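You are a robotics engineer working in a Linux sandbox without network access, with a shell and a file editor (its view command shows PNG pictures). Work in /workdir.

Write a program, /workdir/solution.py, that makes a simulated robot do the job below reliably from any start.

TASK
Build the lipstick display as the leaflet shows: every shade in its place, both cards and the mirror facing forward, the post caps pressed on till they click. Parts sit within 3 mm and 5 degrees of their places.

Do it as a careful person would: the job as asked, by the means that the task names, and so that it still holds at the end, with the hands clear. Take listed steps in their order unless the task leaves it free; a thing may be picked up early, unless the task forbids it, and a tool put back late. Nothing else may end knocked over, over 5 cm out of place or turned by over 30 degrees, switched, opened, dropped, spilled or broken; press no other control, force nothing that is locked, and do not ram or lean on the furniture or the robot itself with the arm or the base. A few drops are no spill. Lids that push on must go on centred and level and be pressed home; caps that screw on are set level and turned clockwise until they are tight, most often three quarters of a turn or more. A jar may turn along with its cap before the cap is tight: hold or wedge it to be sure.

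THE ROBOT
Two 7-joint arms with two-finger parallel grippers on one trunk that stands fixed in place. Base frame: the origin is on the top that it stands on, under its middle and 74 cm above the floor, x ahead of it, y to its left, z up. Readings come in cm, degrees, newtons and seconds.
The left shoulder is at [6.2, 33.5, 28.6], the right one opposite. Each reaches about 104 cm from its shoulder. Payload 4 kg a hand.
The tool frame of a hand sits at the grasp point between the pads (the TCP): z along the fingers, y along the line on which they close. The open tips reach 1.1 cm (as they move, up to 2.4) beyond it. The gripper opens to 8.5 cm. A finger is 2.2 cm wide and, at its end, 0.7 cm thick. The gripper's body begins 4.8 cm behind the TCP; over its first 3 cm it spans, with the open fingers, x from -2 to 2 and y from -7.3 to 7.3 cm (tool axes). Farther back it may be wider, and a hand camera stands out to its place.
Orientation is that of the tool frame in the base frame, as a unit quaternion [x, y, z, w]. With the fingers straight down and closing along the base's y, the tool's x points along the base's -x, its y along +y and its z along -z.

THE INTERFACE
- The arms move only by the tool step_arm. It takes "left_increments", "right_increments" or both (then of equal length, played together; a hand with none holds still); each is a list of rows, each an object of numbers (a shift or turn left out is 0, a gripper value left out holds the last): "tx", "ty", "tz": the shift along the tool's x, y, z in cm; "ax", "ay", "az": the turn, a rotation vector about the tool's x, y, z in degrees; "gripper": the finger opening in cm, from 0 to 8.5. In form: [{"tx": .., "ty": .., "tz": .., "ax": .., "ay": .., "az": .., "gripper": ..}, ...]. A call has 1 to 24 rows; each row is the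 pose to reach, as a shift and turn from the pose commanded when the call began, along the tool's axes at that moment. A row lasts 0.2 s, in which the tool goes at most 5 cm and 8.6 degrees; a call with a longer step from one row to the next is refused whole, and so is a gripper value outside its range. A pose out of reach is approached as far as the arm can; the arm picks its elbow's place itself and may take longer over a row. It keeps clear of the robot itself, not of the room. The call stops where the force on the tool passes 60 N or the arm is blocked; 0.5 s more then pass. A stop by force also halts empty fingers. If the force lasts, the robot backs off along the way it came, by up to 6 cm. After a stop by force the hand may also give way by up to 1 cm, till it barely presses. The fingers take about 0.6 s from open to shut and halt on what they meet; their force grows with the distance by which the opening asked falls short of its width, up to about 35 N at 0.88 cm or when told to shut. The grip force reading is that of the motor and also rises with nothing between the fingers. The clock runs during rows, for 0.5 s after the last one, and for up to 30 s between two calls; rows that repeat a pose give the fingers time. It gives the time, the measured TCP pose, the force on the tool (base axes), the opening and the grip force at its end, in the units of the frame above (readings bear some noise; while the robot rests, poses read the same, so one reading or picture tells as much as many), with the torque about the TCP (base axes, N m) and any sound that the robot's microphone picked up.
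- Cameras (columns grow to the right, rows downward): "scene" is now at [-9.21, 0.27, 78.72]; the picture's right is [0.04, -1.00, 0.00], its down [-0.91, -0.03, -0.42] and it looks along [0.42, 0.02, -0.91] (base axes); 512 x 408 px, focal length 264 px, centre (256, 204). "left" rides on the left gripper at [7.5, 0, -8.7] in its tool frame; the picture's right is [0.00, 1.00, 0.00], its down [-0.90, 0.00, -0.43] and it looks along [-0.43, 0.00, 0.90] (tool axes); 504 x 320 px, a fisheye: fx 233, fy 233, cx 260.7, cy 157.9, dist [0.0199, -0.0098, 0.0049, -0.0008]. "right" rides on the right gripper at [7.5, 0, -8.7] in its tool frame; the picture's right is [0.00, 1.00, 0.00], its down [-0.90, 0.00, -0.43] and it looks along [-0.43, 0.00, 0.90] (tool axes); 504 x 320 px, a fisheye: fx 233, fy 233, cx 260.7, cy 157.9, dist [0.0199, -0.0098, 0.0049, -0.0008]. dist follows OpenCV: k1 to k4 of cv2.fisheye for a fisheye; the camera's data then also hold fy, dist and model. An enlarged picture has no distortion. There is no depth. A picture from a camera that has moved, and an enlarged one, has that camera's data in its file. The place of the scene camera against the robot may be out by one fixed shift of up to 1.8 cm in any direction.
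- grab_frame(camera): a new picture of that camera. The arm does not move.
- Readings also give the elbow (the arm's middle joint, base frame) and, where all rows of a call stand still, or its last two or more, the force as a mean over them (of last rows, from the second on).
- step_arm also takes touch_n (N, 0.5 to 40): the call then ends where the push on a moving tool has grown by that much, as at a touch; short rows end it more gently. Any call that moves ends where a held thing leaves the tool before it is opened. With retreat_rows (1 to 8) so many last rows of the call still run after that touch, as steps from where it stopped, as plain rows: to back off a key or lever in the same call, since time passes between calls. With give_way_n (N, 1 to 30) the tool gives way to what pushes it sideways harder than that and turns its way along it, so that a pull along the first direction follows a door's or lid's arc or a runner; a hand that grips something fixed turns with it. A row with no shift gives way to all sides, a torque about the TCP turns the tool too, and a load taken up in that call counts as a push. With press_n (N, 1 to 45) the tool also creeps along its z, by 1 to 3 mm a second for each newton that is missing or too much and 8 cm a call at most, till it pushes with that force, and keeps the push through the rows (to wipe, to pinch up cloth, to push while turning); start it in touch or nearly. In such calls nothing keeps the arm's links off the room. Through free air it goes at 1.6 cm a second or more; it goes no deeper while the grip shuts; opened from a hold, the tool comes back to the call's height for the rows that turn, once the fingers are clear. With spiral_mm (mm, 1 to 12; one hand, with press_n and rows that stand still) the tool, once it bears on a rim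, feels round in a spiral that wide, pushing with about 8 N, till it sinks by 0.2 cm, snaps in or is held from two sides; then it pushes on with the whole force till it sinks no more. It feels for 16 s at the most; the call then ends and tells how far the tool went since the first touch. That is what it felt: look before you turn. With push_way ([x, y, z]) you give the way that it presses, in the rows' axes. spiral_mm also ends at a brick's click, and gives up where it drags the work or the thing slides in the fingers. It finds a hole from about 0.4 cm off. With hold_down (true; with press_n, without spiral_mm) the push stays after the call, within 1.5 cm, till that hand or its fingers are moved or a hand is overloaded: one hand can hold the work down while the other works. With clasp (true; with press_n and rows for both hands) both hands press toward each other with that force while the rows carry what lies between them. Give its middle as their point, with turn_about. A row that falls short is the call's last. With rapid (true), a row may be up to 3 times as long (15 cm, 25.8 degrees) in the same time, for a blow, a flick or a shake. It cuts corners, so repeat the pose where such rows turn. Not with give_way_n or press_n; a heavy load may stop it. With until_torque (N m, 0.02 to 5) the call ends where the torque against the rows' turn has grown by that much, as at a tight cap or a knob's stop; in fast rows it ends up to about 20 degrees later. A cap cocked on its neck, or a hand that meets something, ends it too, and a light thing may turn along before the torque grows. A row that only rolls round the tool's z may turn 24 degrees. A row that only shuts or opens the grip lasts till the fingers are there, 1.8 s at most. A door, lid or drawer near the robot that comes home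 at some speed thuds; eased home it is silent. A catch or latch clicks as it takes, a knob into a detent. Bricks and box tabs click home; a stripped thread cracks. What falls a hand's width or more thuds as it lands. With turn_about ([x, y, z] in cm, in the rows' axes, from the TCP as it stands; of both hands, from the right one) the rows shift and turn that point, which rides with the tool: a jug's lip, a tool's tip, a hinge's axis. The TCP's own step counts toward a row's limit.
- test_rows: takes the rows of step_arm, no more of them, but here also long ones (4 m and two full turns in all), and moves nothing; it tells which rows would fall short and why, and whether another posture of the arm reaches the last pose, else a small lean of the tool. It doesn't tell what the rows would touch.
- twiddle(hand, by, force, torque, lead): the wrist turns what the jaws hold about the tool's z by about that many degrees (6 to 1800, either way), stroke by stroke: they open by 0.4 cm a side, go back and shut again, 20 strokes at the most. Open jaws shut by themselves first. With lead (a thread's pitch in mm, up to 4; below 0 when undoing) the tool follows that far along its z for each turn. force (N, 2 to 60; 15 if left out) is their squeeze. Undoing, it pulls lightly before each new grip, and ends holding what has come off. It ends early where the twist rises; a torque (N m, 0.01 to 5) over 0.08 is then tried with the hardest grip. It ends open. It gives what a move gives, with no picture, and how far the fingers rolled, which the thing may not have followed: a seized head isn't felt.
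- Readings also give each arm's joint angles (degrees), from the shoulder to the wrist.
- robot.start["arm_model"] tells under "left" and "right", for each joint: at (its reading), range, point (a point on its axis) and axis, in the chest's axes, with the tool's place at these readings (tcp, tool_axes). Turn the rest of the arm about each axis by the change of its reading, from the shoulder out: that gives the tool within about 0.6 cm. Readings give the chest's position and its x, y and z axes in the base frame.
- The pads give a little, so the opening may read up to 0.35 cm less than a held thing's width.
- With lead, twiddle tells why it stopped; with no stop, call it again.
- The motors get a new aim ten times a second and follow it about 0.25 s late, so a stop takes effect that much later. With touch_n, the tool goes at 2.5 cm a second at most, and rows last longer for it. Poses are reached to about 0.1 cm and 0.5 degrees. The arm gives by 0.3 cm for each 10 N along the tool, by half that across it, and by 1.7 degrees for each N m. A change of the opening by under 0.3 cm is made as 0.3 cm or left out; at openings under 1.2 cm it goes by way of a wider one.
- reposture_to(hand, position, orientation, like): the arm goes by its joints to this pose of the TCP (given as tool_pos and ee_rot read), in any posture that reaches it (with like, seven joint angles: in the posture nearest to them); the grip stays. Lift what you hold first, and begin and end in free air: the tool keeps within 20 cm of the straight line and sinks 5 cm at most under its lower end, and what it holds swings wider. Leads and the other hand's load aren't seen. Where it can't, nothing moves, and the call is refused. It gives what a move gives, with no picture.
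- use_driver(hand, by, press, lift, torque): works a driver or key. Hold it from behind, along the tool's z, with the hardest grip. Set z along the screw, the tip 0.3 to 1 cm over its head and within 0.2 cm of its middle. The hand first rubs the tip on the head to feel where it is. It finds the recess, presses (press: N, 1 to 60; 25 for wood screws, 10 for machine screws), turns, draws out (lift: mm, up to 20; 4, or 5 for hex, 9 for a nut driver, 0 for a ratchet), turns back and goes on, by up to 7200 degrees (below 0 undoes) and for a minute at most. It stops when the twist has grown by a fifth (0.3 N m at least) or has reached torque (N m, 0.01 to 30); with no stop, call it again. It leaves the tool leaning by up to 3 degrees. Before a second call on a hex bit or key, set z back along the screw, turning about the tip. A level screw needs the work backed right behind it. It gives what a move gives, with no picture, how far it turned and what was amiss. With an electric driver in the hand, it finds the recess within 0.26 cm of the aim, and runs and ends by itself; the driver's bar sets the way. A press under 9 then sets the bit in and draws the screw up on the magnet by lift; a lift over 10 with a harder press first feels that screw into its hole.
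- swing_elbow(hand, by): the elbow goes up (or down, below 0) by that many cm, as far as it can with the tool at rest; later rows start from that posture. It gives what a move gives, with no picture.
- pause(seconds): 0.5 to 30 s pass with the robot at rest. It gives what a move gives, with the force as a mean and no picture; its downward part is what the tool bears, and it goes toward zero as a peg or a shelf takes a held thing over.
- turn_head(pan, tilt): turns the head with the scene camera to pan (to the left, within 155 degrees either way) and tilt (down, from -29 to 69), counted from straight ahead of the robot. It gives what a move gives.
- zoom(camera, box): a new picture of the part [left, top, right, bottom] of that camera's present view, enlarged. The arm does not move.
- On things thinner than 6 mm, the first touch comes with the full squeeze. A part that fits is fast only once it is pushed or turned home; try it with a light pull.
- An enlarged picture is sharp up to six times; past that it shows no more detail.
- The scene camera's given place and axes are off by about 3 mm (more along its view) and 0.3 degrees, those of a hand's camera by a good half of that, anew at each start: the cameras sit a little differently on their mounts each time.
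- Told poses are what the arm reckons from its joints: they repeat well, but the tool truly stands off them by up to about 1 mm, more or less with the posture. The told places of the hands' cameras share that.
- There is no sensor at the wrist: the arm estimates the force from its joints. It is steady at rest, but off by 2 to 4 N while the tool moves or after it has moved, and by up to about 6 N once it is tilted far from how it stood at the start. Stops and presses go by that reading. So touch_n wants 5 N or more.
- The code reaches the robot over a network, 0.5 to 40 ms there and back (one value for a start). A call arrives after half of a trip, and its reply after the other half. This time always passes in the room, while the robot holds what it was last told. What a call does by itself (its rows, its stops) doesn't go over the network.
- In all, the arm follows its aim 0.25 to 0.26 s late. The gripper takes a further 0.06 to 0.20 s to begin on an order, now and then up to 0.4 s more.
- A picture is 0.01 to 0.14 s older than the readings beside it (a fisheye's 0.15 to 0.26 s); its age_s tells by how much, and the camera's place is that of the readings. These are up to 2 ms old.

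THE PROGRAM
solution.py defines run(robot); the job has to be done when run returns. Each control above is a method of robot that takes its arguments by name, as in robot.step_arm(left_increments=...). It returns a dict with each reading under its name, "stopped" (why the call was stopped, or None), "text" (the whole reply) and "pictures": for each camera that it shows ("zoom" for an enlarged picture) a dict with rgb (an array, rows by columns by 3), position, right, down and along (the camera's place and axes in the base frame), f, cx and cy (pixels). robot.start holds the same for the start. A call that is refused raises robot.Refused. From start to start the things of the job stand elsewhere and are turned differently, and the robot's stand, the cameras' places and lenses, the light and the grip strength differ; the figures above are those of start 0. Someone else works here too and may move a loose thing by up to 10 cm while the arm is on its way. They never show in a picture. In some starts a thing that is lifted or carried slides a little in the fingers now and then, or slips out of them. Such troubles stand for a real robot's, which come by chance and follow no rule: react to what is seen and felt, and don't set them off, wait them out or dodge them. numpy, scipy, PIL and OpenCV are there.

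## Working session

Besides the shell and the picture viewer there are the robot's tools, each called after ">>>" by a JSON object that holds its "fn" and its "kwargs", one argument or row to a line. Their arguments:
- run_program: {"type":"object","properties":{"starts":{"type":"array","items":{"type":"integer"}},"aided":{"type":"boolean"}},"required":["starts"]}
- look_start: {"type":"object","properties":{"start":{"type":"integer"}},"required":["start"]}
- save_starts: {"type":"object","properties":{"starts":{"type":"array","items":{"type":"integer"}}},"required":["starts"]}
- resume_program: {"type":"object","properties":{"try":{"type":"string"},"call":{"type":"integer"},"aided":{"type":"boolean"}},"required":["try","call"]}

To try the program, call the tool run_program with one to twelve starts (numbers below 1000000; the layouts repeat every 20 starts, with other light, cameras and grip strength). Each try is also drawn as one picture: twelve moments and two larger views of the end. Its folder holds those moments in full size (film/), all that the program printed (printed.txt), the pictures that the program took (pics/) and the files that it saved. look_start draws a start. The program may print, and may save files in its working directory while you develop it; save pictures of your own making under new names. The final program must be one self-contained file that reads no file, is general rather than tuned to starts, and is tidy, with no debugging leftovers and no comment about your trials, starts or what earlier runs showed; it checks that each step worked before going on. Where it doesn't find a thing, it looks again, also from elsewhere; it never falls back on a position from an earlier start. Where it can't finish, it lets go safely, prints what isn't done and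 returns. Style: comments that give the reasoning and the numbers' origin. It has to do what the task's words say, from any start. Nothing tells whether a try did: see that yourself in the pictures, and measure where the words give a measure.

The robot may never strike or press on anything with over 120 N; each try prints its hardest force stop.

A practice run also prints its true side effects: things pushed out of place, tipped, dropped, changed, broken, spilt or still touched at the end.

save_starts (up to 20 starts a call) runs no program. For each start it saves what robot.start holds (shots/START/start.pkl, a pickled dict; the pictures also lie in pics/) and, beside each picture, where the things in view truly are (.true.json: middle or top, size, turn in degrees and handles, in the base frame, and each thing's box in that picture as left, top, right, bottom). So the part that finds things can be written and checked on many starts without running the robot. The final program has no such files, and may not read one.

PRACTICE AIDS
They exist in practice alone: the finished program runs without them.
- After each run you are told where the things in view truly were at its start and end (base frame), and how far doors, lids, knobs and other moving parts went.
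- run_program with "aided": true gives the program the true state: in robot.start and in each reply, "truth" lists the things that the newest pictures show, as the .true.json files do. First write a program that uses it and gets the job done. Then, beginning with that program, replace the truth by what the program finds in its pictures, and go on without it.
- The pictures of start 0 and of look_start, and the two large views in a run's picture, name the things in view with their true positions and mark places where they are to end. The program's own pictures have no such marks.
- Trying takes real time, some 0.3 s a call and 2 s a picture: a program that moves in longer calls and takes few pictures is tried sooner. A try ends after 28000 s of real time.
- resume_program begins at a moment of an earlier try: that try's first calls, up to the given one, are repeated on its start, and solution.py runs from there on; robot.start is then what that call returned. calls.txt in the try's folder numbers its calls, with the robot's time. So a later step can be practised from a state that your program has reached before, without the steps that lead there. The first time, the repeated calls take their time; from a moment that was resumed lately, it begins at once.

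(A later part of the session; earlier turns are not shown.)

```bash
cd /workdir && ls && wc -l src/*.py dev/*.py && cat dev/mk.sh && cat dev/all.sh
```

```text
__pycache__
dev
pics
runs
shots
solution.py
src
start0
tmp
   102 src/a_head.py
    77 src/b_view.py
   172 src/c_arm.py
   103 src/d_shapes.py
   287 src/e_parts.py
   123 src/f_fit.py
    86 src/g_search.py
   131 src/h_plan.py
   333 src/i_scene.py
   223 src/j_handler.py
   131 src/k_job.py
    93 dev/base.py
    44 dev/bundle.py
    57 dev/cal1.py
     1 dev/cfg.py
    10 dev/col1.py
    27 dev/col2.py
    35 dev/collect.py
    14 dev/det1.py
    14 dev/det2.py
    27 dev/det3.py
    58 dev/dry.py
     9 dev/ed.py
    41 dev/exp_drop.py
    30 dev/exp_slip.py
    15 dev/gaps.py
    20 dev/inject.py
    14 dev/leaf1.py
    13 dev/ly1.py
    19 dev/ly2.py
    25 dev/ly3.py
    22 dev/ly4.py
     7 dev/ly5.py
    21 dev/ly6.py
    30 dev/ly7.py
    17 dev/meas1.py
    42 dev/meas2.py
    34 dev/meas3.py
    39 dev/measure_run.py
    14 dev/mont.py
    11 dev/slips.py
   108 dev/spy.py
    17 dev/sum.py
    43 dev/sv.py
     8 dev/t1.py
    30 dev/t2.py
    21 dev/t3.py
    14 dev/t4.py
    31 dev/t_plan.py
    26 dev/tools.py
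    20 dev/v1.py
    14 dev/vf.py
  2903 total
#!/bin/bash
cd /workdir; cat src/*.py dev/spy.py "$@" > solution.py; python3 -m py_compile solution.py && echo ok
#!/bin/bash
cd /workdir/dev; export OMP_NUM_THREADS=1 OPENBLAS_NUM_THREADS=1
python3 dry.py $1 0 2 4 6 8 10 12 14 16 18 > ../tmp/d1.txt 2>&1 &
python3 dry.py $1 1 3 5 7 9 11 13 15 17 19 > ../tmp/d2.txt 2>&1; wait; cat ../tmp/d1.txt ../tmp/d2.txt | awk '{ if (NF>3) print; else n++ } END {print n, "clean"}'
```

```bash
cd /workdir && cat src/a_head.py src/b_view.py src/c_arm.py
```

```text
"""Builds the lipstick display in the order of its leaflet.

Lengths are in cm, angles in degrees, forces in newtons; places are in the robot's base frame unless said otherwise.
"""
import itertools
from dataclasses import dataclass
from functools import cached_property, lru_cache, partial

import cv2
import numpy as np
from scipy.optimize import least_squares, linear_sum_assignment
from scipy.spatial.transform import Rotation

UP = np.array([0.0, 0.0, 1.0])


class Trouble(Exception):
    """A step did not work; the text says what was seen or felt."""


class Lost(Trouble):
    """A thing is not where it should be; the haunts are poses at or near which it may have come to rest."""

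    def __init__(self, text, *haunts):
        super().__init__(text)
        self.haunts = haunts


# ---------------------------------------------------------------------------------------------------------------------
# Poses, as 4 x 4 matrices
# ---------------------------------------------------------------------------------------------------------------------

def pose(place=(0, 0, 0), axes=None):
    result = np.eye(4)
    result[:3, 3] = place
    if axes is not None:
        result[:3, :3] = axes
    return result


def shift(x=0.0, y=0.0, z=0.0):
    return pose((x, y, z))


def turn(x=0.0, y=0.0, z=0.0):
    """The turn by the rotation vector (x, y, z)."""
    return pose(axes=cv2.Rodrigues(np.radians([float(x), float(y), float(z)]))[0])


def turn_of(frame):
    return Rotation.from_matrix(frame[:3, :3]).as_rotvec(degrees=True)


def inverse(frame):
    return pose(-frame[:3, :3].T @ frame[:3, 3], frame[:3, :3].T)


def carry(frame, points):
    return np.asarray(points, float) @ frame[:3, :3].T + frame[:3, 3]


def yaw_of(frame):
    """The heading of a frame, told by its y axis: that one stays level when a hand pitches."""
    return np.degrees(np.arctan2(-frame[0, 1], frame[1, 1]))


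def bearing_of(way):
    return np.degrees(np.arctan2(way[1], way[0]))


def tilt_of(frame):
    return np.degrees(np.arccos(np.clip(frame[2, 2], -1, 1)))


def wrap(angle, period=360.0):
    return (angle + period / 2) % period - period / 2


def norm(vectors):
    return np.sqrt(np.einsum("...i,...i", vectors, vectors))


def unit(vectors):
    return vectors / np.maximum(norm(vectors), 1e-9)[..., None]


def fingers_down(yaw=0.0, pitch=0.0):
    """A hand's turn. At yaw 0 its camera is on the robot's side; with pitch above 0 it leans to its camera's side."""
    return turn(z=yaw) @ turn(y=180 - pitch)


def rows_apart(start, end, step=4.0):
    """How many rows of step cm and 8 degrees lie between two poses; the robot takes up to 5 cm and 8.6 degrees."""
    return max(norm(end[:3, 3] - start[:3, 3]) / step, norm(turn_of(inverse(start) @ end)) / 8)


def between(start, end, share):
    """The pose that lies this share of the straight way from start to end."""
    result = start @ turn(*turn_of(inverse(start) @ end) * share)
    result[:3, 3] = start[:3, 3] + (end[:3, 3] - start[:3, 3]) * share
    return result



# ---------------------------------------------------------------------------------------------------------------------
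# Pictures
# ---------------------------------------------------------------------------------------------------------------------

# The hand camera in the tool frame, from the robot's description; its axes are the picture's right, down and along.
CAMERA_MOUNT = pose((7.5, 0, -8.7), np.array([[0, -0.9028, -0.43], [1, 0, 0], [0, -0.43, 0.9028]]))


def camera_pose(picture):
    """The camera's pose as a picture tells it, with the rounded axes made square again."""
    left, _, right = np.linalg.svd(np.array([picture["right"], picture["down"], picture["along"]], float).T)
    return pose(picture["position"], left @ right)


def fisheye_pixels(lens, points):
    """Where points, given in the camera's frame, lie in the plain picture of a hand camera."""
    aside = np.hypot(points[:, 0], points[:, 1]) + 1e-9
    angle = np.arctan2(aside, points[:, 2])
    radius = lens["f"] * angle * (1 + sum(k * angle ** (2 * i + 2) for i, k in enumerate(lens.get("dist", ()))))
    return points[:, :2] * (radius / aside)[:, None] + (lens["cx"], lens["cy"])


def sample(image, pixels):
    """The image's values at a table (rows by columns by 2) of pixels."""
    return cv2.remap(image, pixels.astype(np.float32), None, cv2.INTER_LINEAR, borderMode=cv2.BORDER_REPLICATE)


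class View:
    """An enlarged picture (these have no distortion) with the poses of its camera and of the hand."""

    def __init__(self, picture, camera, hand, opening):
        self.rgb = np.asarray(picture["rgb"], np.uint8)
        self.focal = picture["f"]
        # Pixel centres lie at half numbers in the camera's data and at whole ones in an array.
        self.middle = np.array([picture["cx"], picture["cy"]]) - 0.5
        self.camera, self.hand, self.opening = camera, hand, opening
        self.likenesses = {}

    @property
    def eye(self):
        return self.camera[:3, 3]

    @cached_property
    def smooth(self):
        """The picture with less grain, and with its dark parts stretched so that edges show on the black base."""
        return cv2.GaussianBlur(np.sqrt(self.rgb.astype(np.float32) + 5), (0, 0), 1.0)

    @cached_property
    def grain(self):
        """The slope from which on a change in the smooth picture is more likely an edge than grain or shade."""
        return 0.06 + 2 * np.median(norm(np.diff(self.smooth[::4], axis=1)))

    @cached_property
    def fingers(self):
        return placed(finger_solids(self.opening, 0.1), self.hand)

    @cached_property
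    def weight(self):
        """How much each pixel counts: the steeper it looks down the more, and not at all where a finger is."""
        rays = np.dstack([*(np.indices(self.rgb.shape[:2])[::-1] - self.middle[:, None, None]) / self.focal,
                          np.ones(self.rgb.shape[:2])])
        weight = np.clip(-unit(rays) @ self.camera[2, :3], 0, 1).astype(np.float32) ** 2
        for solid in self.fingers:
            corners = solid.skin(100)
            if carry(inverse(self.camera), corners)[:, 2].min() > 1:
                cv2.fillConvexPoly(weight, cv2.convexHull(self.pixels(corners).astype(np.int32)), 0)
        return weight

    def pixels(self, points, camera=None):
        camera = self.camera if camera is None else camera
        local = (np.asarray(points, float) - camera[:3, 3]) @ camera[:3, :3]
        return self.middle + self.focal * local[..., :2] / np.maximum(local[..., 2:], 1e-3)

    def holds(self, pixels, border=2):
        return np.all((pixels >= border) & (pixels < np.array(self.rgb.shape[1::-1]) - 1 - border), axis=-1)

# ---------------------------------------------------------------------------------------------------------------------
# An arm
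# ---------------------------------------------------------------------------------------------------------------------

WIDE = 8.5
TOUCH = 6       # the force reading wanders by up to 4 N
ROW_KEYS = ("tx", "ty", "tz", "ax", "ay", "az")
ROWS_A_CALL = 24
# Link lengths, from the joint axes in arm_model.
UPPER_ARM, FOREARM, WRIST_TO_TCP = 42.08, 31.43, 30.95
REACH = UPPER_ARM + FOREARM - 3.5       # nearer to straight, the elbow has to move fast
FOLDED = 24.3                           # from shoulder to wrist at the elbow's limit of 145 degrees


def wrist_of(hand):
    return hand[:3, 3] - WRIST_TO_TCP * hand[:3, 2]


class Arm:
    """Moves one hand by poses in the base frame and takes its pictures."""

    def __init__(self, robot, side):
        self.robot, self.side = robot, side
        self.lens = robot.start["pictures"][side]
        model = robot.start["arm_model"][side]
        self.shoulder = np.array(robot.start["chest position"]) + (*model["point"][0][:2], model["point"][1][2])
        self.sign = 1 if side == "left" else -1
        self.mount = CAMERA_MOUNT       # where the camera truly sits; calibrate() finds it
        self.offset = np.zeros(3)       # from the places that this arm tells to the frame that both arms share
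        self.bias = np.zeros(3)         # from the told TCP to the TCP that the told camera place stands for
        self.clicks = 0                 # how many clicks were heard while it moved
        self.note(robot.start)
        self.aim = self.pose            # the commanded pose: rows run along its axes

    def note(self, reply):
        self.reply = reply
        self.clicks += reply["text"].count("snap")
        self.told = pose(self.reading("tool_pos"), Rotation.from_quat(self.reading("ee_rot")).as_matrix())
        return reply

    def reading(self, name):
        return np.array(self.reply[f"{self.side}_{name}"], float)

    @property
    def pose(self):
        return shift(*self.offset + self.bias) @ self.told

    @property
    def width(self):
        return float(self.reading("grip_width"))

    def call(self, name, **arguments):
        try:
            return getattr(self.robot, name)(**arguments)
        except self.robot.Refused as refusal:
            raise Trouble(f"{name} was refused: {refusal}") from None

    def rest(self, seconds=0.5):
        return self.note(self.call("pause", seconds=seconds))

    def rows(self, poses, start, grip=None):
        """Rows that take the hand from start through the poses. They count from the commanded pose, so the small gap
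        between that and the measured pose is made up for."""
        result, turned = [], np.zeros(3)
        for goal in poses:
            short = turn_of(inverse(start) @ goal)      # past half a turn, the long way round is the one that is meant
            turned = min((short + laps * 360 * unit(short) for laps in (0, -1, 1)), key=lambda way: norm(way - turned))
            numbers = np.r_[self.aim[:3, :3].T @ (goal[:3, 3] - start[:3, 3]), turned]
            result.append(dict(zip(ROW_KEYS, map(float, numbers)), **({} if grip is None else {"gripper": grip})))
        return result

    def follow(self, way, step=4.0, grip=None, **options):
        """Runs straight from pose to pose in rows of at most step cm; returns why it ended early, or None."""
        start, poses = self.pose, []
        for last, goal in zip([start] + list(way), way):
            count = max(int(np.ceil(rows_apart(last, goal, step) - 1e-6)), 1)
            poses += [between(last, goal, (i + 1) / count) for i in range(count)]
        for first in range(0, len(poses), ROWS_A_CALL):
            batch = poses[first:first + ROWS_A_CALL]
            rows = self.rows(batch, start, grip)
            self.note(self.call("step_arm", **{f"{self.side}_increments": rows}, **options))
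            self.aim = self.aim @ inverse(start) @ batch[-1]
            if norm(turn_of(inverse(self.aim) @ self.pose)) > 1.0:      # twice what the arm's accuracy explains
                self.aim = self.pose
            if "out of reach" in self.reply["text"]:
                return "out of reach"
            if self.reply["stopped"]:
                return self.reply["stopped"]
            start = batch[-1]
        return None

    def touch(self, goal, step=0.1, force=TOUCH):
        """Goes toward the goal till it meets something; tells whether it did."""
        return "force" in (self.follow([goal], step=step, touch_n=force) or "")

    def squeeze(self, opening):
        self.follow([self.pose], grip=opening)

    def press(self, force, rows=8, **options):
        """Pushes straight down with this force for some rows of 0.2 s."""
        still = {f"{self.side}_increments": [{"tx": 0.0}] * rows}
        self.note(self.call("step_arm", **still, press_n=force, push_way=list(map(float, -UP @ self.aim[:3, :3])), **options))

    def reaches(self, way):
        """Whether the robot says that the hand can pass through these poses from where it stands."""
        way = [self.pose] + list(way)
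        while len(way) > ROWS_A_CALL + 1:       # the poses that lie closest together are left out first
            del way[1 + np.argmin([rows_apart(*pair) for pair in zip(way, way[2:])])]
        answer = self.call("test_rows", **{f"{self.side}_increments": self.rows(way[1:], way[0])})
        return "fall short" not in answer["text"]

    def headroom(self, hand):
        """How far the hand can rise from this pose before the arm is nearly straight."""
        to_wrist = wrist_of(hand) - self.shoulder
        return np.sqrt(max((REACH - 0.5) ** 2 - norm(to_wrist[:2]) ** 2, 0)) - to_wrist[2]

    def wrist_turn(self, hand):
        """How far the last joint stands from the middle of its range with the elbow up; None if out of reach."""
        to_wrist = wrist_of(hand) - self.shoulder
        reach = norm(to_wrist)
        # The first joint ends 5 degrees short of straight back, so the wrist has to keep 12 degrees from there.
        if not FOLDED + 0.5 < reach < REACH or norm(to_wrist[:2]) < 10 or abs(bearing_of(to_wrist)) > 168:
            return None
        along, aside = unit(to_wrist), unit(np.cross(UP, to_wrist))
        cosine = (UPPER_ARM ** 2 + reach ** 2 - FOREARM ** 2) / (2 * UPPER_ARM * reach)
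        forearm = unit(to_wrist - UPPER_ARM * (cosine * along + np.sqrt(1 - cosine ** 2) * np.cross(along, aside)))
        hinge = np.cross(forearm, hand[:3, 2])
        # A wrist that is nearly straight has to spin for a small lean, and it bends by 117 degrees at the most.
        if hinge @ aside < 0.15 or forearm @ hand[:3, 2] < np.cos(np.radians(110)):
            return None
        return np.degrees(np.arctan2(hinge @ hand[:3, 0], -hinge @ hand[:3, 1]))

    def swing(self, start, goal):
        """Poses that lead round the shoulder from start to goal and keep the first and last joint in range."""
        def polar(hand, wrist_turn):
            place, first_joint = hand[:3, 3] - self.shoulder, bearing_of(wrist_of(hand) - self.shoulder)
            bearing, yaw = first_joint, first_joint + 180 + wrist_turn
            bearing, yaw = bearing + wrap(bearing_of(place) - bearing), yaw + wrap(yaw_of(hand) - yaw)
            return np.r_[bearing, norm(place[:2]), hand[2, 3], yaw, turn_of(inverse(fingers_down(yaw)) @ hand)]

        here = norm(start[:2, 3] - self.pose[:2, 3]) < 1 and norm(turn_of(inverse(start) @ self.pose)) < 5
        first = polar(start, -self.sign * self.reading("joint angles")[6] if here else self.wrist_turn(start) or 0)
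        change = polar(goal, self.wrist_turn(goal) or 0) - first
        length = norm([np.radians(change[0]) * (first[1] + max(change[1], 0)), change[1], change[2]])
        count = int(max(length / 3.8, norm(change[3:]) / 7.5)) + 1
        return [shift(*self.shoulder[:2]) @ turn(z=bearing) @ shift(radius, 0, z) @ fingers_down(yaw - bearing) @ turn(*lean)
                for bearing, radius, z, yaw, *lean in first + np.outer(np.arange(1, count + 1) / count, change)]

    def look(self, points):
        """An enlarged picture that holds the points, as far as the camera sees them."""
        pixels = fisheye_pixels(self.lens, carry(inverse(self.pose @ self.mount), points))
        low, high = pixels.min(0), pixels.max(0)
        return self.zoom(*low, *high)

    def look_round(self):
        """Two enlarged pictures that together show what lies under and beside the camera."""
        return [self.zoom(80, 2, 272, 192), self.zoom(249, 2, 441, 192)]

    def zoom(self, *box):
        size = np.array(self.lens["rgb"].shape[1::-1])
        low, high = np.clip(box[:2], 0, size), np.clip(box[2:], 0, size)
        half = np.maximum(high - low, size[0] / 6) / 2      # more than six times shows no more detail
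        middle = np.clip((low + high) / 2, half, size - half)
        box = [int(round(edge)) for edge in (*middle - half, *middle + half)]
        picture = self.call("zoom", camera=self.side, box=box)["pictures"]["zoom"]
        # The camera's data have more digits than the tool's reading, so the hand's pose is taken from them.
        told = camera_pose(picture) @ inverse(CAMERA_MOUNT)
        self.bias = told[:3, 3] - self.told[:3, 3]
        self.told[:3, :3] = told[:3, :3]
        return View(picture, self.pose @ self.mount, self.pose, self.width)
```

```bash
cd /workdir && cat src/d_shapes.py src/e_parts.py
```

```text
# ---------------------------------------------------------------------------------------------------------------------
# Shapes: every thing is a few boxes, drums and balls. They serve both to find it in a picture and to keep clear of it.
# ---------------------------------------------------------------------------------------------------------------------

@dataclass
class Solid:
    shape: str              # "box", "drum" or "ball"; one of no height is a mere outline, such as the rim of a hole
    frame: np.ndarray       # its middle and axes in the frame of its thing
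    half: np.ndarray
    sharp: bool = True      # whether its edges are known well enough to go by
    bevel: float = 0.0      # the radius to which a box's edges are rounded

    def gaps(self, points):
        """How far the points lie outside it (below 0: inside)."""
        local = np.abs(carry(inverse(self.frame), points))
        if self.shape == "ball":
            return norm(local) - self.half[0]
        over = local - self.half
        if self.shape == "drum":
            over = np.stack([norm(local[..., :2]) - self.half[0], over[..., 2]], -1)
        return norm(np.maximum(over, 0)) + np.minimum(over.max(-1), 0)

    def hides(self, points, eye):
        """Which points it hides from the eye. It is taken a little thinner, so that it does not hide its own edges."""
        half = self.half - 0.04 - 0.3 * self.bevel
        if half.min() <= 0:
            return np.zeros(len(points), bool)
        start = carry(inverse(self.frame), points)
        way = carry(inverse(self.frame), eye) - start + 1e-9
        ends = np.sort([(-half - start) / way, (half - start) / way], axis=0)
        enter, leave = ends[0].max(-1), ends[1].min(-1)
        if self.shape != "box":
            axes = slice(0, 3 if self.shape == "ball" else 2)
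            square = (way[:, axes] ** 2).sum(-1)
            middle = -(start * way)[:, axes].sum(-1) / square
            chord = middle ** 2 - ((start[:, axes] ** 2).sum(-1) - half[0] ** 2) / square
            chord = np.sign(chord) * np.sqrt(np.abs(chord))
            enter, leave = np.maximum(enter, middle - chord), np.minimum(leave, middle + chord)
        return np.maximum(enter, 0) < np.minimum(leave, 1)

    def edges(self, eye):
        """Points on the edges that face the eye, and the direction of the edge at each."""
        eye, half, axes, found = carry(inverse(self.frame), eye), self.half, np.eye(3), []

        def line(middle, axis):
            reach = max(half[axis] - 0.15, half[axis] / 3)      # corners are rounded off
            steps = np.linspace(-reach, reach, 8 if reach < 3 else 16)
            found.append((middle + steps[:, None] * axes[axis], np.tile(axes[axis], (len(steps), 1))))

        angles = np.radians(np.arange(0, 360, 12))
        ring = np.c_[np.cos(angles), np.sin(angles), 0 * angles]
        levels = (1, -1) if half[2] else (1,)
        if self.shape == "box":
            for axis in range(3 if half[2] else 2):
                one, two = (other for other in range(3) if other != axis)
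                for a, b in itertools.product((1, -1), levels if two == 2 else (1, -1)):
                    faces = int(a * eye[one] > half[one]) + int(b * eye[two] > half[two])
                    outward = a * axes[one] + b * axes[two]
                    core = outward * (half - self.bevel)
                    if faces == 1:      # an outline lies where the line of sight grazes the rounding
                        graze = np.cross(axes[axis], eye - core)
                        outward = graze * np.sign(graze @ outward)
                    if faces:
                        line(core + self.bevel * unit(outward), axis)
        elif self.shape == "drum":
            for level in levels:
                seen = (ring @ eye > half[0]) | (level * eye[2] > half[2])
                found.append((half[0] * ring[seen] + level * half[2] * UP, np.cross(UP, ring[seen])))
            if half[2] and norm(eye[:2]) > half[0]:
                for side in (1, -1):
                    angle = np.arctan2(eye[1], eye[0]) + side * np.arccos(half[0] / norm(eye[:2]))
                    line(half[0] * np.array([np.cos(angle), np.sin(angle), 0]), 2)
        else:
            toward, share = unit(eye), half[0] / norm(eye)
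            across = unit(np.cross(toward, (0.6, 0.8, 0)))
            ring = ring @ np.array([across, np.cross(toward, across), toward])
            found.append((half[0] * (share * toward + np.sqrt(1 - share ** 2) * ring), np.cross(toward, ring)))
        points, ways = (np.vstack([np.zeros((0, 3))] + [pair[i] for pair in found]) for i in (0, 1))
        return carry(self.frame, points), ways @ self.frame[:3, :3].T

    def skin(self, spacing):
        """Points all over its surface."""
        steps = [np.linspace(-1, 1, int(np.ceil(2 * half / spacing)) + 1 + (self.shape != "box")) for half in self.half]
        grid = np.array(list(itertools.product(*steps)))
        grid = grid[np.abs(grid).max(-1) == 1]
        if self.shape != "box":
            axes = slice(0, 3 if self.shape == "ball" else 2)
            grid[:, axes] = unit(grid[:, axes]) * np.abs(grid[:, axes]).max(-1, keepdims=True)
        return carry(self.frame, grid * self.half)


def box(depth, width, low, high, x=0.0, y=0.0, sharp=True, bevel=0.0):
    return Solid("box", shift(x, y, (low + high) / 2), np.array([depth, width, high - low]) / 2, sharp, bevel)


def drum(diameter, low, high, x=0.0, y=0.0, sharp=True):
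    return Solid("drum", shift(x, y, (low + high) / 2), np.array([diameter, diameter, high - low]) / 2, sharp)


def placed(solids, frame):
    return [Solid(solid.shape, frame @ solid.frame, solid.half, solid.sharp, solid.bevel) for solid in solids]


def finger_reach(opening):
    """How far the fingertips reach beyond the TCP: they swing on links of 5.75 cm, from 1.1 cm when open to 2.4."""
    return np.sqrt(5.75 ** 2 - (3.7 - (8.54 - opening) / 2) ** 2) - 3.3


@lru_cache
def finger_solids(opening, grown=0.0):
    """The fingers and the body between them in the tool frame, as measured in pictures that the other hand took."""
    tip, inner = finger_reach(opening), opening / 2
    solids = [box(3.8, 8.4, -9.7, -4.8)]
    for side in (1, -1):
        solids += [box(2.2, 0.7, tip - 0.7, tip, y=side * (inner + 0.35)),
                   box(2.2, 1.35, tip - 4.4, tip - 0.7, y=side * (inner + 0.675)),
                   box(2.8, 2.4, tip - 5.6, tip - 4.3, y=side * (inner + 1.5))]
        # Each finger's two links, as bars between their joints.
        for depth, *joints in ((2.8, (inner + 2.4, tip - 5.1), (6.05, -7.3)),
                               (3.8, (inner + 0.7, tip - 4.6), (1.3, -6.7))):
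            start, end = (np.array([0, side * y, z]) for y, z in joints)
            lean = np.degrees(np.arctan2(start[1] - end[1], end[2] - start[2]))
            solids.append(Solid("box", shift(*(start + end) / 2) @ turn(x=lean),
                                np.array([depth / 2, 0.6, norm(end - start) / 2 + 0.45])))
    return [Solid(solid.shape, solid.frame, solid.half + grown) for solid in solids]


def hand_solids(opening):
    """The fingers, the wrist, a counterweight and the two cameras."""
    return finger_solids(opening) + [drum(7.5, -13, -9.7), drum(9.2, -31, -13), box(2.5, 2.6, -12, -8, x=-4.25),
                                     box(6.1, 2.6, -12.5, -9, x=6.75), box(4.1, 9.2, -18, -13, x=5.75)]


# ---------------------------------------------------------------------------------------------------------------------
# The things of the job, as measured in enlarged pictures. A thing's frame lies at the middle of its foot, with z up
# and its face toward -x.
# ---------------------------------------------------------------------------------------------------------------------

# Red, green and blue as shares of those of the bare table.
COLOURS = {"red": (0.99, 0.30, 0.32), "orange": (1.2, 0.57, 0.46), "pink": (1.18, 0.74, 0.95),
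           "purple": (0.5, 0.33, 0.48), "beige": (1.03, 0.76, 0.64), "brown": (0.56, 0.39, 0.34),
           "gold": (1.1, 0.92, 0.55), "rose": (1.11, 0.92, 0.96), "wood": (0.72, 0.6, 0.45)}
# The shades from left to right, as the leaflet's view from above shows them.
LIPSTICK_SHADES = ("red", "orange", "pink", "purple", "beige", "brown")
GLOSS_SHADES = ("pink", "orange", "red", "purple")

BASE_TOP, SOCKET_TOP, RACK_TOP, RACK_FLOOR = 2.6, 3.8, 2.3, 0.5
RINGS = [(-4.2, 9 - 3.6 * i) for i in range(6)]
SOCKETS = [(6.2, 11.5), (6.2, -11.5)]
RISER_PLACE, POT_PLACE, MIRROR_PLACE, STRIP_PLACE = (1, 0), (0, 12.8), (0, -12.8), (-7.3, 0)
RISER_HOLES = [(0, 6 - 4 * i) for i in range(4)]
RACK_PLACES = [(0, 8.5), (0, 2.5), (0, -7), (4.3, 0), (-4.3, 0)]     # the posts, mirror, header card and shade strip
RISER_TOP, POST_TOP, HEADER_HEIGHT, CAP_TOP = 4.4, 16.0, 7.0, 2.3
FLOOR, GROOVE, PEG, HOLE = 0.8, 7.2, 0.8, 1.8
QUARTERS = (0, 90, 180, 270)


@dataclass
class Patch:
    """Points of a thing that show a colour, or with wanted=False points beside it that show any other."""
    colour: str
    points: np.ndarray
    wanted: bool = True


@dataclass
class Grasp:
    hand: np.ndarray        # the tool's pose in the thing's frame
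    width: float
    cost: float


@dataclass(eq=False)
class Thing:
    name: str
    solids: list
    patches: list = ()
    grasps: list = ()
    period: float = 360.0       # the turn about z after which it has the same shape; 0 if it is round
    slack: tuple = (1.3, 4)     # how much sliding and swinging between the pads to look for in a picture
    flanks: list = ()           # for each way to lie: its turn about z before it falls on its back, and what then shows
    low_grasps: list = ()       # the grasps for when it lies
    marks: list = ()            # outlines that tell its sides apart
    pose: np.ndarray = None     # None while it is held or lost
    haunts: tuple = ()          # where to look first once it is lost

    @cached_property
    def skin(self):
        spacing = 0.5 if max(solid.half.max() for solid in self.solids) < 20 else 1.5
        return np.vstack([solid.skin(spacing) for solid in self.solids if solid.half.all()])

    @cached_property
    def corners(self):
        return lattice(*zip(self.skin.min(0), self.skin.max(0)))

    @cached_property
    def middle(self):
        return self.corners.mean(0)

    @property
    def fallen(self):
        return lies(self.pose)

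    def stances(self):
        """How it can stand with its middle over the origin."""
        step = 15 if self.period == 90 else 5
        return [turn(z=yaw) for yaw in np.arange(-self.period / 2, self.period / 2, step)] or [np.eye(4)]

    def lying(self, roll=0, step=10):
        """How it can lie with its middle over the origin."""
        frame = shift(x=-self.middle[2]) @ turn(y=90) @ turn(z=roll)
        return [turn(z=yaw) @ shift(z=-carry(frame, self.skin)[:, 2].min()) @ frame for yaw in range(0, 360, step)]

    def spins(self):
        """The turns that make no difference to how it is held or placed."""
        return [turn(z=yaw) for yaw in range(0, 360, {0: 15, 180: 180}.get(self.period, 360))]


def lies(frame):
    return tilt_of(frame) > 45


def circle(radius, z, x=0.0, y=0.0, count=12):
    angles = np.arange(count) * 2 * np.pi / count
    return np.c_[x + radius * np.cos(angles), y + radius * np.sin(angles), np.full(count, z)]


def lattice(xs, ys, zs):
    return np.array(list(itertools.product(xs, ys, zs)), float)


def grasps(width, yaws, heights, pitches=(0, 10, -10, 20, -20, 30, -30, 40, 50), offset=0.0):
    """Grasps from above with the fingertips at one of the heights (the first holds best), upright or leaning about
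    the middle of the pads' last 1.8 cm. offset moves the hand along the thing toward its camera's side."""
    return sorted((Grasp(shift(z=height + 0.9) @ turn(z=yaw) @ shift(x=-offset) @ fingers_down(0, pitch)
                         @ shift(z=0.9 - finger_reach(width)), width, abs(pitch) / 15 + 0.5 * rank)
                   for yaw in yaws for rank, height in enumerate(heights) for pitch in pitches),
                  key=lambda grasp: grasp.cost)


def low_grasps(width, yaws, height, thickness=None, length=None):
    """Grasps for a lying thing. The leaning ones share the quarter turn between taking it and setting it upright; the
    others, across it or from end to end, only get it out of a tight place. Lying or standing, the corners of the
    fingertips, 1.1 cm from their middle, stay 0.2 cm over the table."""
    result = []
    for yaw, pitch in itertools.product(yaws, (45, -45, 60, -60, -70, 90, -90, 120, -120)):
        sine, cosine = np.abs([np.sin(np.radians(pitch)), np.cos(np.radians(pitch))])
        past_axis = min(((thickness or width) / 2 - 0.2 - 1.1 * cosine) / sine, 0.9)
        middle = max(height, 0.2 + 1.1 * sine + past_axis * cosine) if abs(pitch) < 90 else height
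        hand = shift(z=middle) @ fingers_down(yaw, pitch) @ shift(z=past_axis - finger_reach(width))
        result.append(Grasp(hand, width, 0))
    for yaw, roll in itertools.product(yaws, (90, -90)) if length else ():
        hand = shift(z=length / 2) @ fingers_down(yaw, 90) @ turn(z=roll)
        result.append(Grasp(hand @ shift(z=width / 2 - 0.3 - finger_reach(length)), length, 1))
    return result


def lipstick(shade):
    """A tube with a chamfered top; the four outlines are the edges of its gold band and its label."""
    solids = [drum(2.08, 0.1, 7.04), drum(1.93, 7.04, 7.2, sharp=False), drum(1.78, 7.2, 7.2)]
    top = [Patch(shade, circle(0.35, 7.2, count=6)), Patch(shade, circle(0.8, 7.2)),
           Patch(shade, circle(1.45, 7.2), False), Patch(shade, circle(2.2, 7.2), False),
           Patch("gold", circle(0.85, 7.8), False)]
    flank = [Patch(shade, lattice([-0.9], (-0.45, 0.45), (0.5, 1.4, 2.3))),
             Patch(shade, lattice([-0.9], (-0.45, 0.45), (5.2, 6, 6.7))),
             Patch(shade, lattice([-0.9], (-0.45, 0, 0.45), (3.85, 4.35)), False),
             Patch(shade, lattice([0], (-1.7, 1.7), (1, 3.6, 6.2)), False),
             Patch(shade, lattice([0], [0], (-1, 8.2)), False)]
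    return Thing(f"{shade} lipstick", solids + [drum(2.08, z, z) for z in (2.96, 3.27, 3.55, 4.65)], top,
                 grasps(2.1, [0], (5.0, 5.7)), 0, flanks=[(0, flank)], low_grasps=low_grasps(2.1, [0], 4.8, length=7.2))


def gloss(shade):
    solids = [box(1.9, 1.9, 0, 5.28, bevel=0.18), box(1.9, 1.9, 5.2, 7.8, bevel=0.18), drum(1.4, 7.8, 7.8)]
    top = [Patch(shade, circle(0.35, 7.8, count=6)), Patch("gold", lattice((-0.7, 0.7), (-0.7, 0.7), [7.8])),
           Patch(shade, circle(1.1, 7.8), False)]
    flank = [Patch(shade, lattice([-0.95], (-0.5, 0.5), (0.5, 1.6, 2.7, 4.8))),
             Patch("gold", lattice([-0.95], (-0.5, 0.5), (5.7, 6.5, 7.3))),
             Patch(shade, lattice([0], (-1.6, 1.6), (1, 2.6, 4.2)), False)]
    return Thing(f"{shade} gloss", solids, top, grasps(1.9, QUARTERS, (5.7, 6.3)), 90,
                 flanks=[(0, flank)], low_grasps=low_grasps(1.9, (0, 180), 6.2, length=7.8))


def cap():
    solids = [drum(2.4, 0, 1.1, sharp=False), drum(2.4, 0, 0), Solid("ball", shift(z=1.1), np.full(3, 1.2))]
    top = [Patch("dark", circle(0.7, 1.3, count=8)), Patch("bare", circle(2.2, 1.3)),
           Patch("dark", circle(2.2, 1.3), False)]
    return Thing("post cap", solids, top, grasps(2.4, [0], [0.25], [0]) + grasps(2.4, [0], [0.65], (20, -20, 30, 40, 50)),
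                 0, (1.0, 0), low_grasps=low_grasps(2.4, [0], 0.7, length=CAP_TOP))


def pot():
    solids = [drum(3.62, 0, 5.4), drum(3.3, 5.4, 5.4), drum(2.9, 5.4, 6.8, sharp=False)]
    top = [Patch("speckled", circle(0.4, 6.0, count=6)), Patch("speckled", circle(1.0, 6.0)),
           Patch("bare", circle(2.6, 5.3)), Patch("speckled", circle(2.9, 5.3), False),
           Patch("tinted", circle(1.0, 6.0), False)]
    flank = [Patch("speckled", lattice([-0.8], (-0.8, 0, 0.8), (5.9, 6.4))),
             Patch("bare", lattice([-1.7], (-0.5, 0.5), (1, 2.5, 4)))]
    return Thing("wand pot", solids, top, grasps(3.6, [0], (3.0, 3.6)), 0,
                 flanks=[(0, flank)], low_grasps=low_grasps(3.6, [0], 3.6))


def riser():
    holes = [y for _, y in RISER_HOLES]
    return Thing("gloss riser", [box(4, 17, 0, RISER_TOP)] + [box(2.04, 2.04, RISER_TOP, RISER_TOP, y=y) for y in holes],
                 [Patch("rose", lattice([x], range(-8, 9, 2), [RISER_TOP])) for x in (-1.5, 1.5)] +
                 [Patch("rose", lattice((-1, 0, 1), [y], [RISER_TOP])) for y in (-7.8, 0, 7.8)] +
                 [Patch("rose", lattice((-0.5, 0.5), holes, [RISER_TOP]), False),
                  Patch("rose", lattice((-2.6, 2.6), range(-8, 9, 2), [RISER_TOP]), False)],
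                 grasps(4.0, (90, 270), [2.7]), 180)


def post():
    """Its groove is on its -y side."""
    solids = [box(2, 2.41, 0, POST_TOP, bevel=0.16), drum(0.69, POST_TOP, 16.7), drum(0.56, 16.78, 16.78),
              box(0.5, 0.66, POST_TOP, POST_TOP, y=-0.86)]
    top = [Patch("gold", lattice((-0.6, 0.6), (-0.7, 0, 0.7), [POST_TOP])), Patch("gold", circle(2.0, POST_TOP), False)]
    flank = [Patch("gold", lattice([-1], (-0.6, 0.6), np.arange(low, low + 4, 1.0))) for low in (0.5, 4.5, 8.5, 12.5)]
    flank += [Patch("gold", lattice([-0.5], (-2, 2), range(1, 16, 2)), False),
              Patch("gold", lattice([-0.5], (-0.6, 0.6), (-1, 17.5)), False)]
    groove = Solid("box", shift(0, -1.205, POST_TOP - GROOVE / 2) @ turn(x=90), np.array([0.25, GROOVE / 2, 0]))
    return Thing("post", solids, top, grasps(2.0, (90, 270), [13.0]), flanks=[(0, flank)], marks=[groove],
                 low_grasps=low_grasps(2.4, (0, 180), 10, 2.0) + low_grasps(2.0, (90, 270), 10, 2.4))


def card(name, length, height, overlap):
    """The hand's camera sees a held card edge-on. With the card's end 1 cm beyond the camera, the end of its top edge
    stands out as one clean outline; its height and slope do not show."""
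    return Thing(name, [box(0.3, length, 0, height)], slack=(0, 0),
                 grasps=grasps(0.3, (90, 270), [height - overlap], (0, -5, -10, -20), length / 2 - 8.5) +
                 grasps(0.3, (90, 270), [height - overlap], [8], length / 2 - 9.1))


def mirror():
    """Stem and back are rose. The hand's camera sees only the rim of a held mirror, the same however it has swung."""
    def flank(side):
        return [Patch("rose", lattice([0.4 * side], (-0.35, 0.35), (0.5, 1.5, 2.5))),
                Patch("rose", lattice([0.4 * side], (-0.35, 0.35), (3.5, 4.5, 5.5))),
                Patch("rose", lattice([0.4 * side], (-1.5, 0, 1.5), (7.7, 9.2, 10.7)), side > 0),
                Patch("rose", lattice([0], (-1.4, 1.4), (1, 3, 5)), False), Patch("rose", lattice([0], [0], [-0.8]), False)]

    disc = Solid("drum", shift(z=9.2) @ turn(y=90), np.array([2.97, 2.97, 0.4]))
    return Thing("mirror", [box(0.8, 1.38, 0, 6.3), disc], slack=(1.3, 0),
                 grasps=grasps(0.8, (90, 270), (9.3, 10.0), (0, 10, 20, 30, 40, -10, -20, -30)),
                 flanks=[(0, flank(-1)), (180, flank(1))], low_grasps=low_grasps(1.38, (0, 180), 3.5, 0.8))


def base():
    solids = [box(17, 32, 0, BASE_TOP), box(4.16, 17.16, BASE_TOP, BASE_TOP, *RISER_PLACE),
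              box(0.42, 21.8, BASE_TOP, BASE_TOP, *STRIP_PLACE), drum(3.76, BASE_TOP, BASE_TOP, *POT_PLACE),
              box(0.9, 1.5, BASE_TOP, BASE_TOP, *MIRROR_PLACE)]
    solids += [drum(diameter, BASE_TOP, BASE_TOP, *place) for place in RINGS for diameter in (2.96, 2.38)]
    for place in SOCKETS:
        solids += [box(3.32, 3.72, BASE_TOP, SOCKET_TOP, *place), box(2.12, 2.52, SOCKET_TOP, SOCKET_TOP, *place)]
    rings = np.vstack([circle(1.34, BASE_TOP, *place) for place in RINGS])
    beyond = np.vstack([circle(1.34, BASE_TOP, -4.2, y) for y in (12.6, -12.6)])
    return Thing("base", solids, [Patch("tinted", rings[i:i + 24]) for i in (0, 24, 48)] +
                 [Patch("tinted", np.vstack([circle(0.6, BASE_TOP, *place, 4) for place in RINGS]), False),
                  Patch("tinted", beyond, False),
                  Patch("dark", lattice((-8, -6.4, -2, 4, 7.5), (-15, -7.2, 0, 7.2, 15), [BASE_TOP]))])


def rack():
    beside = [lattice((-7, 7), range(-12, 13, 4), [RACK_TOP]), lattice(range(-4, 5, 2), (-14, 14), [RACK_TOP])]
    return Thing("rack", [box(11, 25, 0, RACK_TOP)],
                 [Patch("wood", lattice((-5, -2.5, 2.5, 5), ys, [RACK_TOP])) for ys in ((-12, -11), (-4, 4), (11, 12))]
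                 + [Patch("wood", np.vstack(beside), False)])


def leaflet():
    """An A3 sheet on a stand, leaning back by 30 degrees. The black view from above, low on its right, marks it."""
    def on_sheet(ys, zs):
        return carry(turn(y=30), lattice([0], ys, zs))

    across = (-19, -16, -13.4, -11, -7.8)
    return Thing("leaflet", placed([box(2.4, 44, -1, 30.7, x=0.4)], turn(y=30)),
                 [Patch("dark", on_sheet(across, (1.75, 7.5))), Patch("dark", on_sheet((-18.8, -7.8), (2.9, 4.6, 6.35))),
                  Patch("dark", on_sheet((-3, -1, 1, 3), (2.3, 2.9))),
                  Patch("dark", on_sheet((-20.3, -6.2), (1.75, 4.6, 7.5)), False),
                  Patch("dark", on_sheet(across, (0.6, 10.4)), False)])


def robot_body(arms):
    """The arms' columns and the mast of the head, with 0.5 cm to spare."""
    columns = [drum(width, low, high, *arm.shoulder[:2]) for arm in arms
               for width, low, high in ((10.4, 0, 19), (14, 19, 36))]
    pole = Solid("drum", shift(-7.5, 0, 41.5) @ turn(y=-13.4), np.array([2.5, 2.5, 33]))
    return Thing("robot", columns + [drum(11, 0, 4.5), box(19, 6, 0, 11, x=-2), pole], pose=np.eye(4))
```

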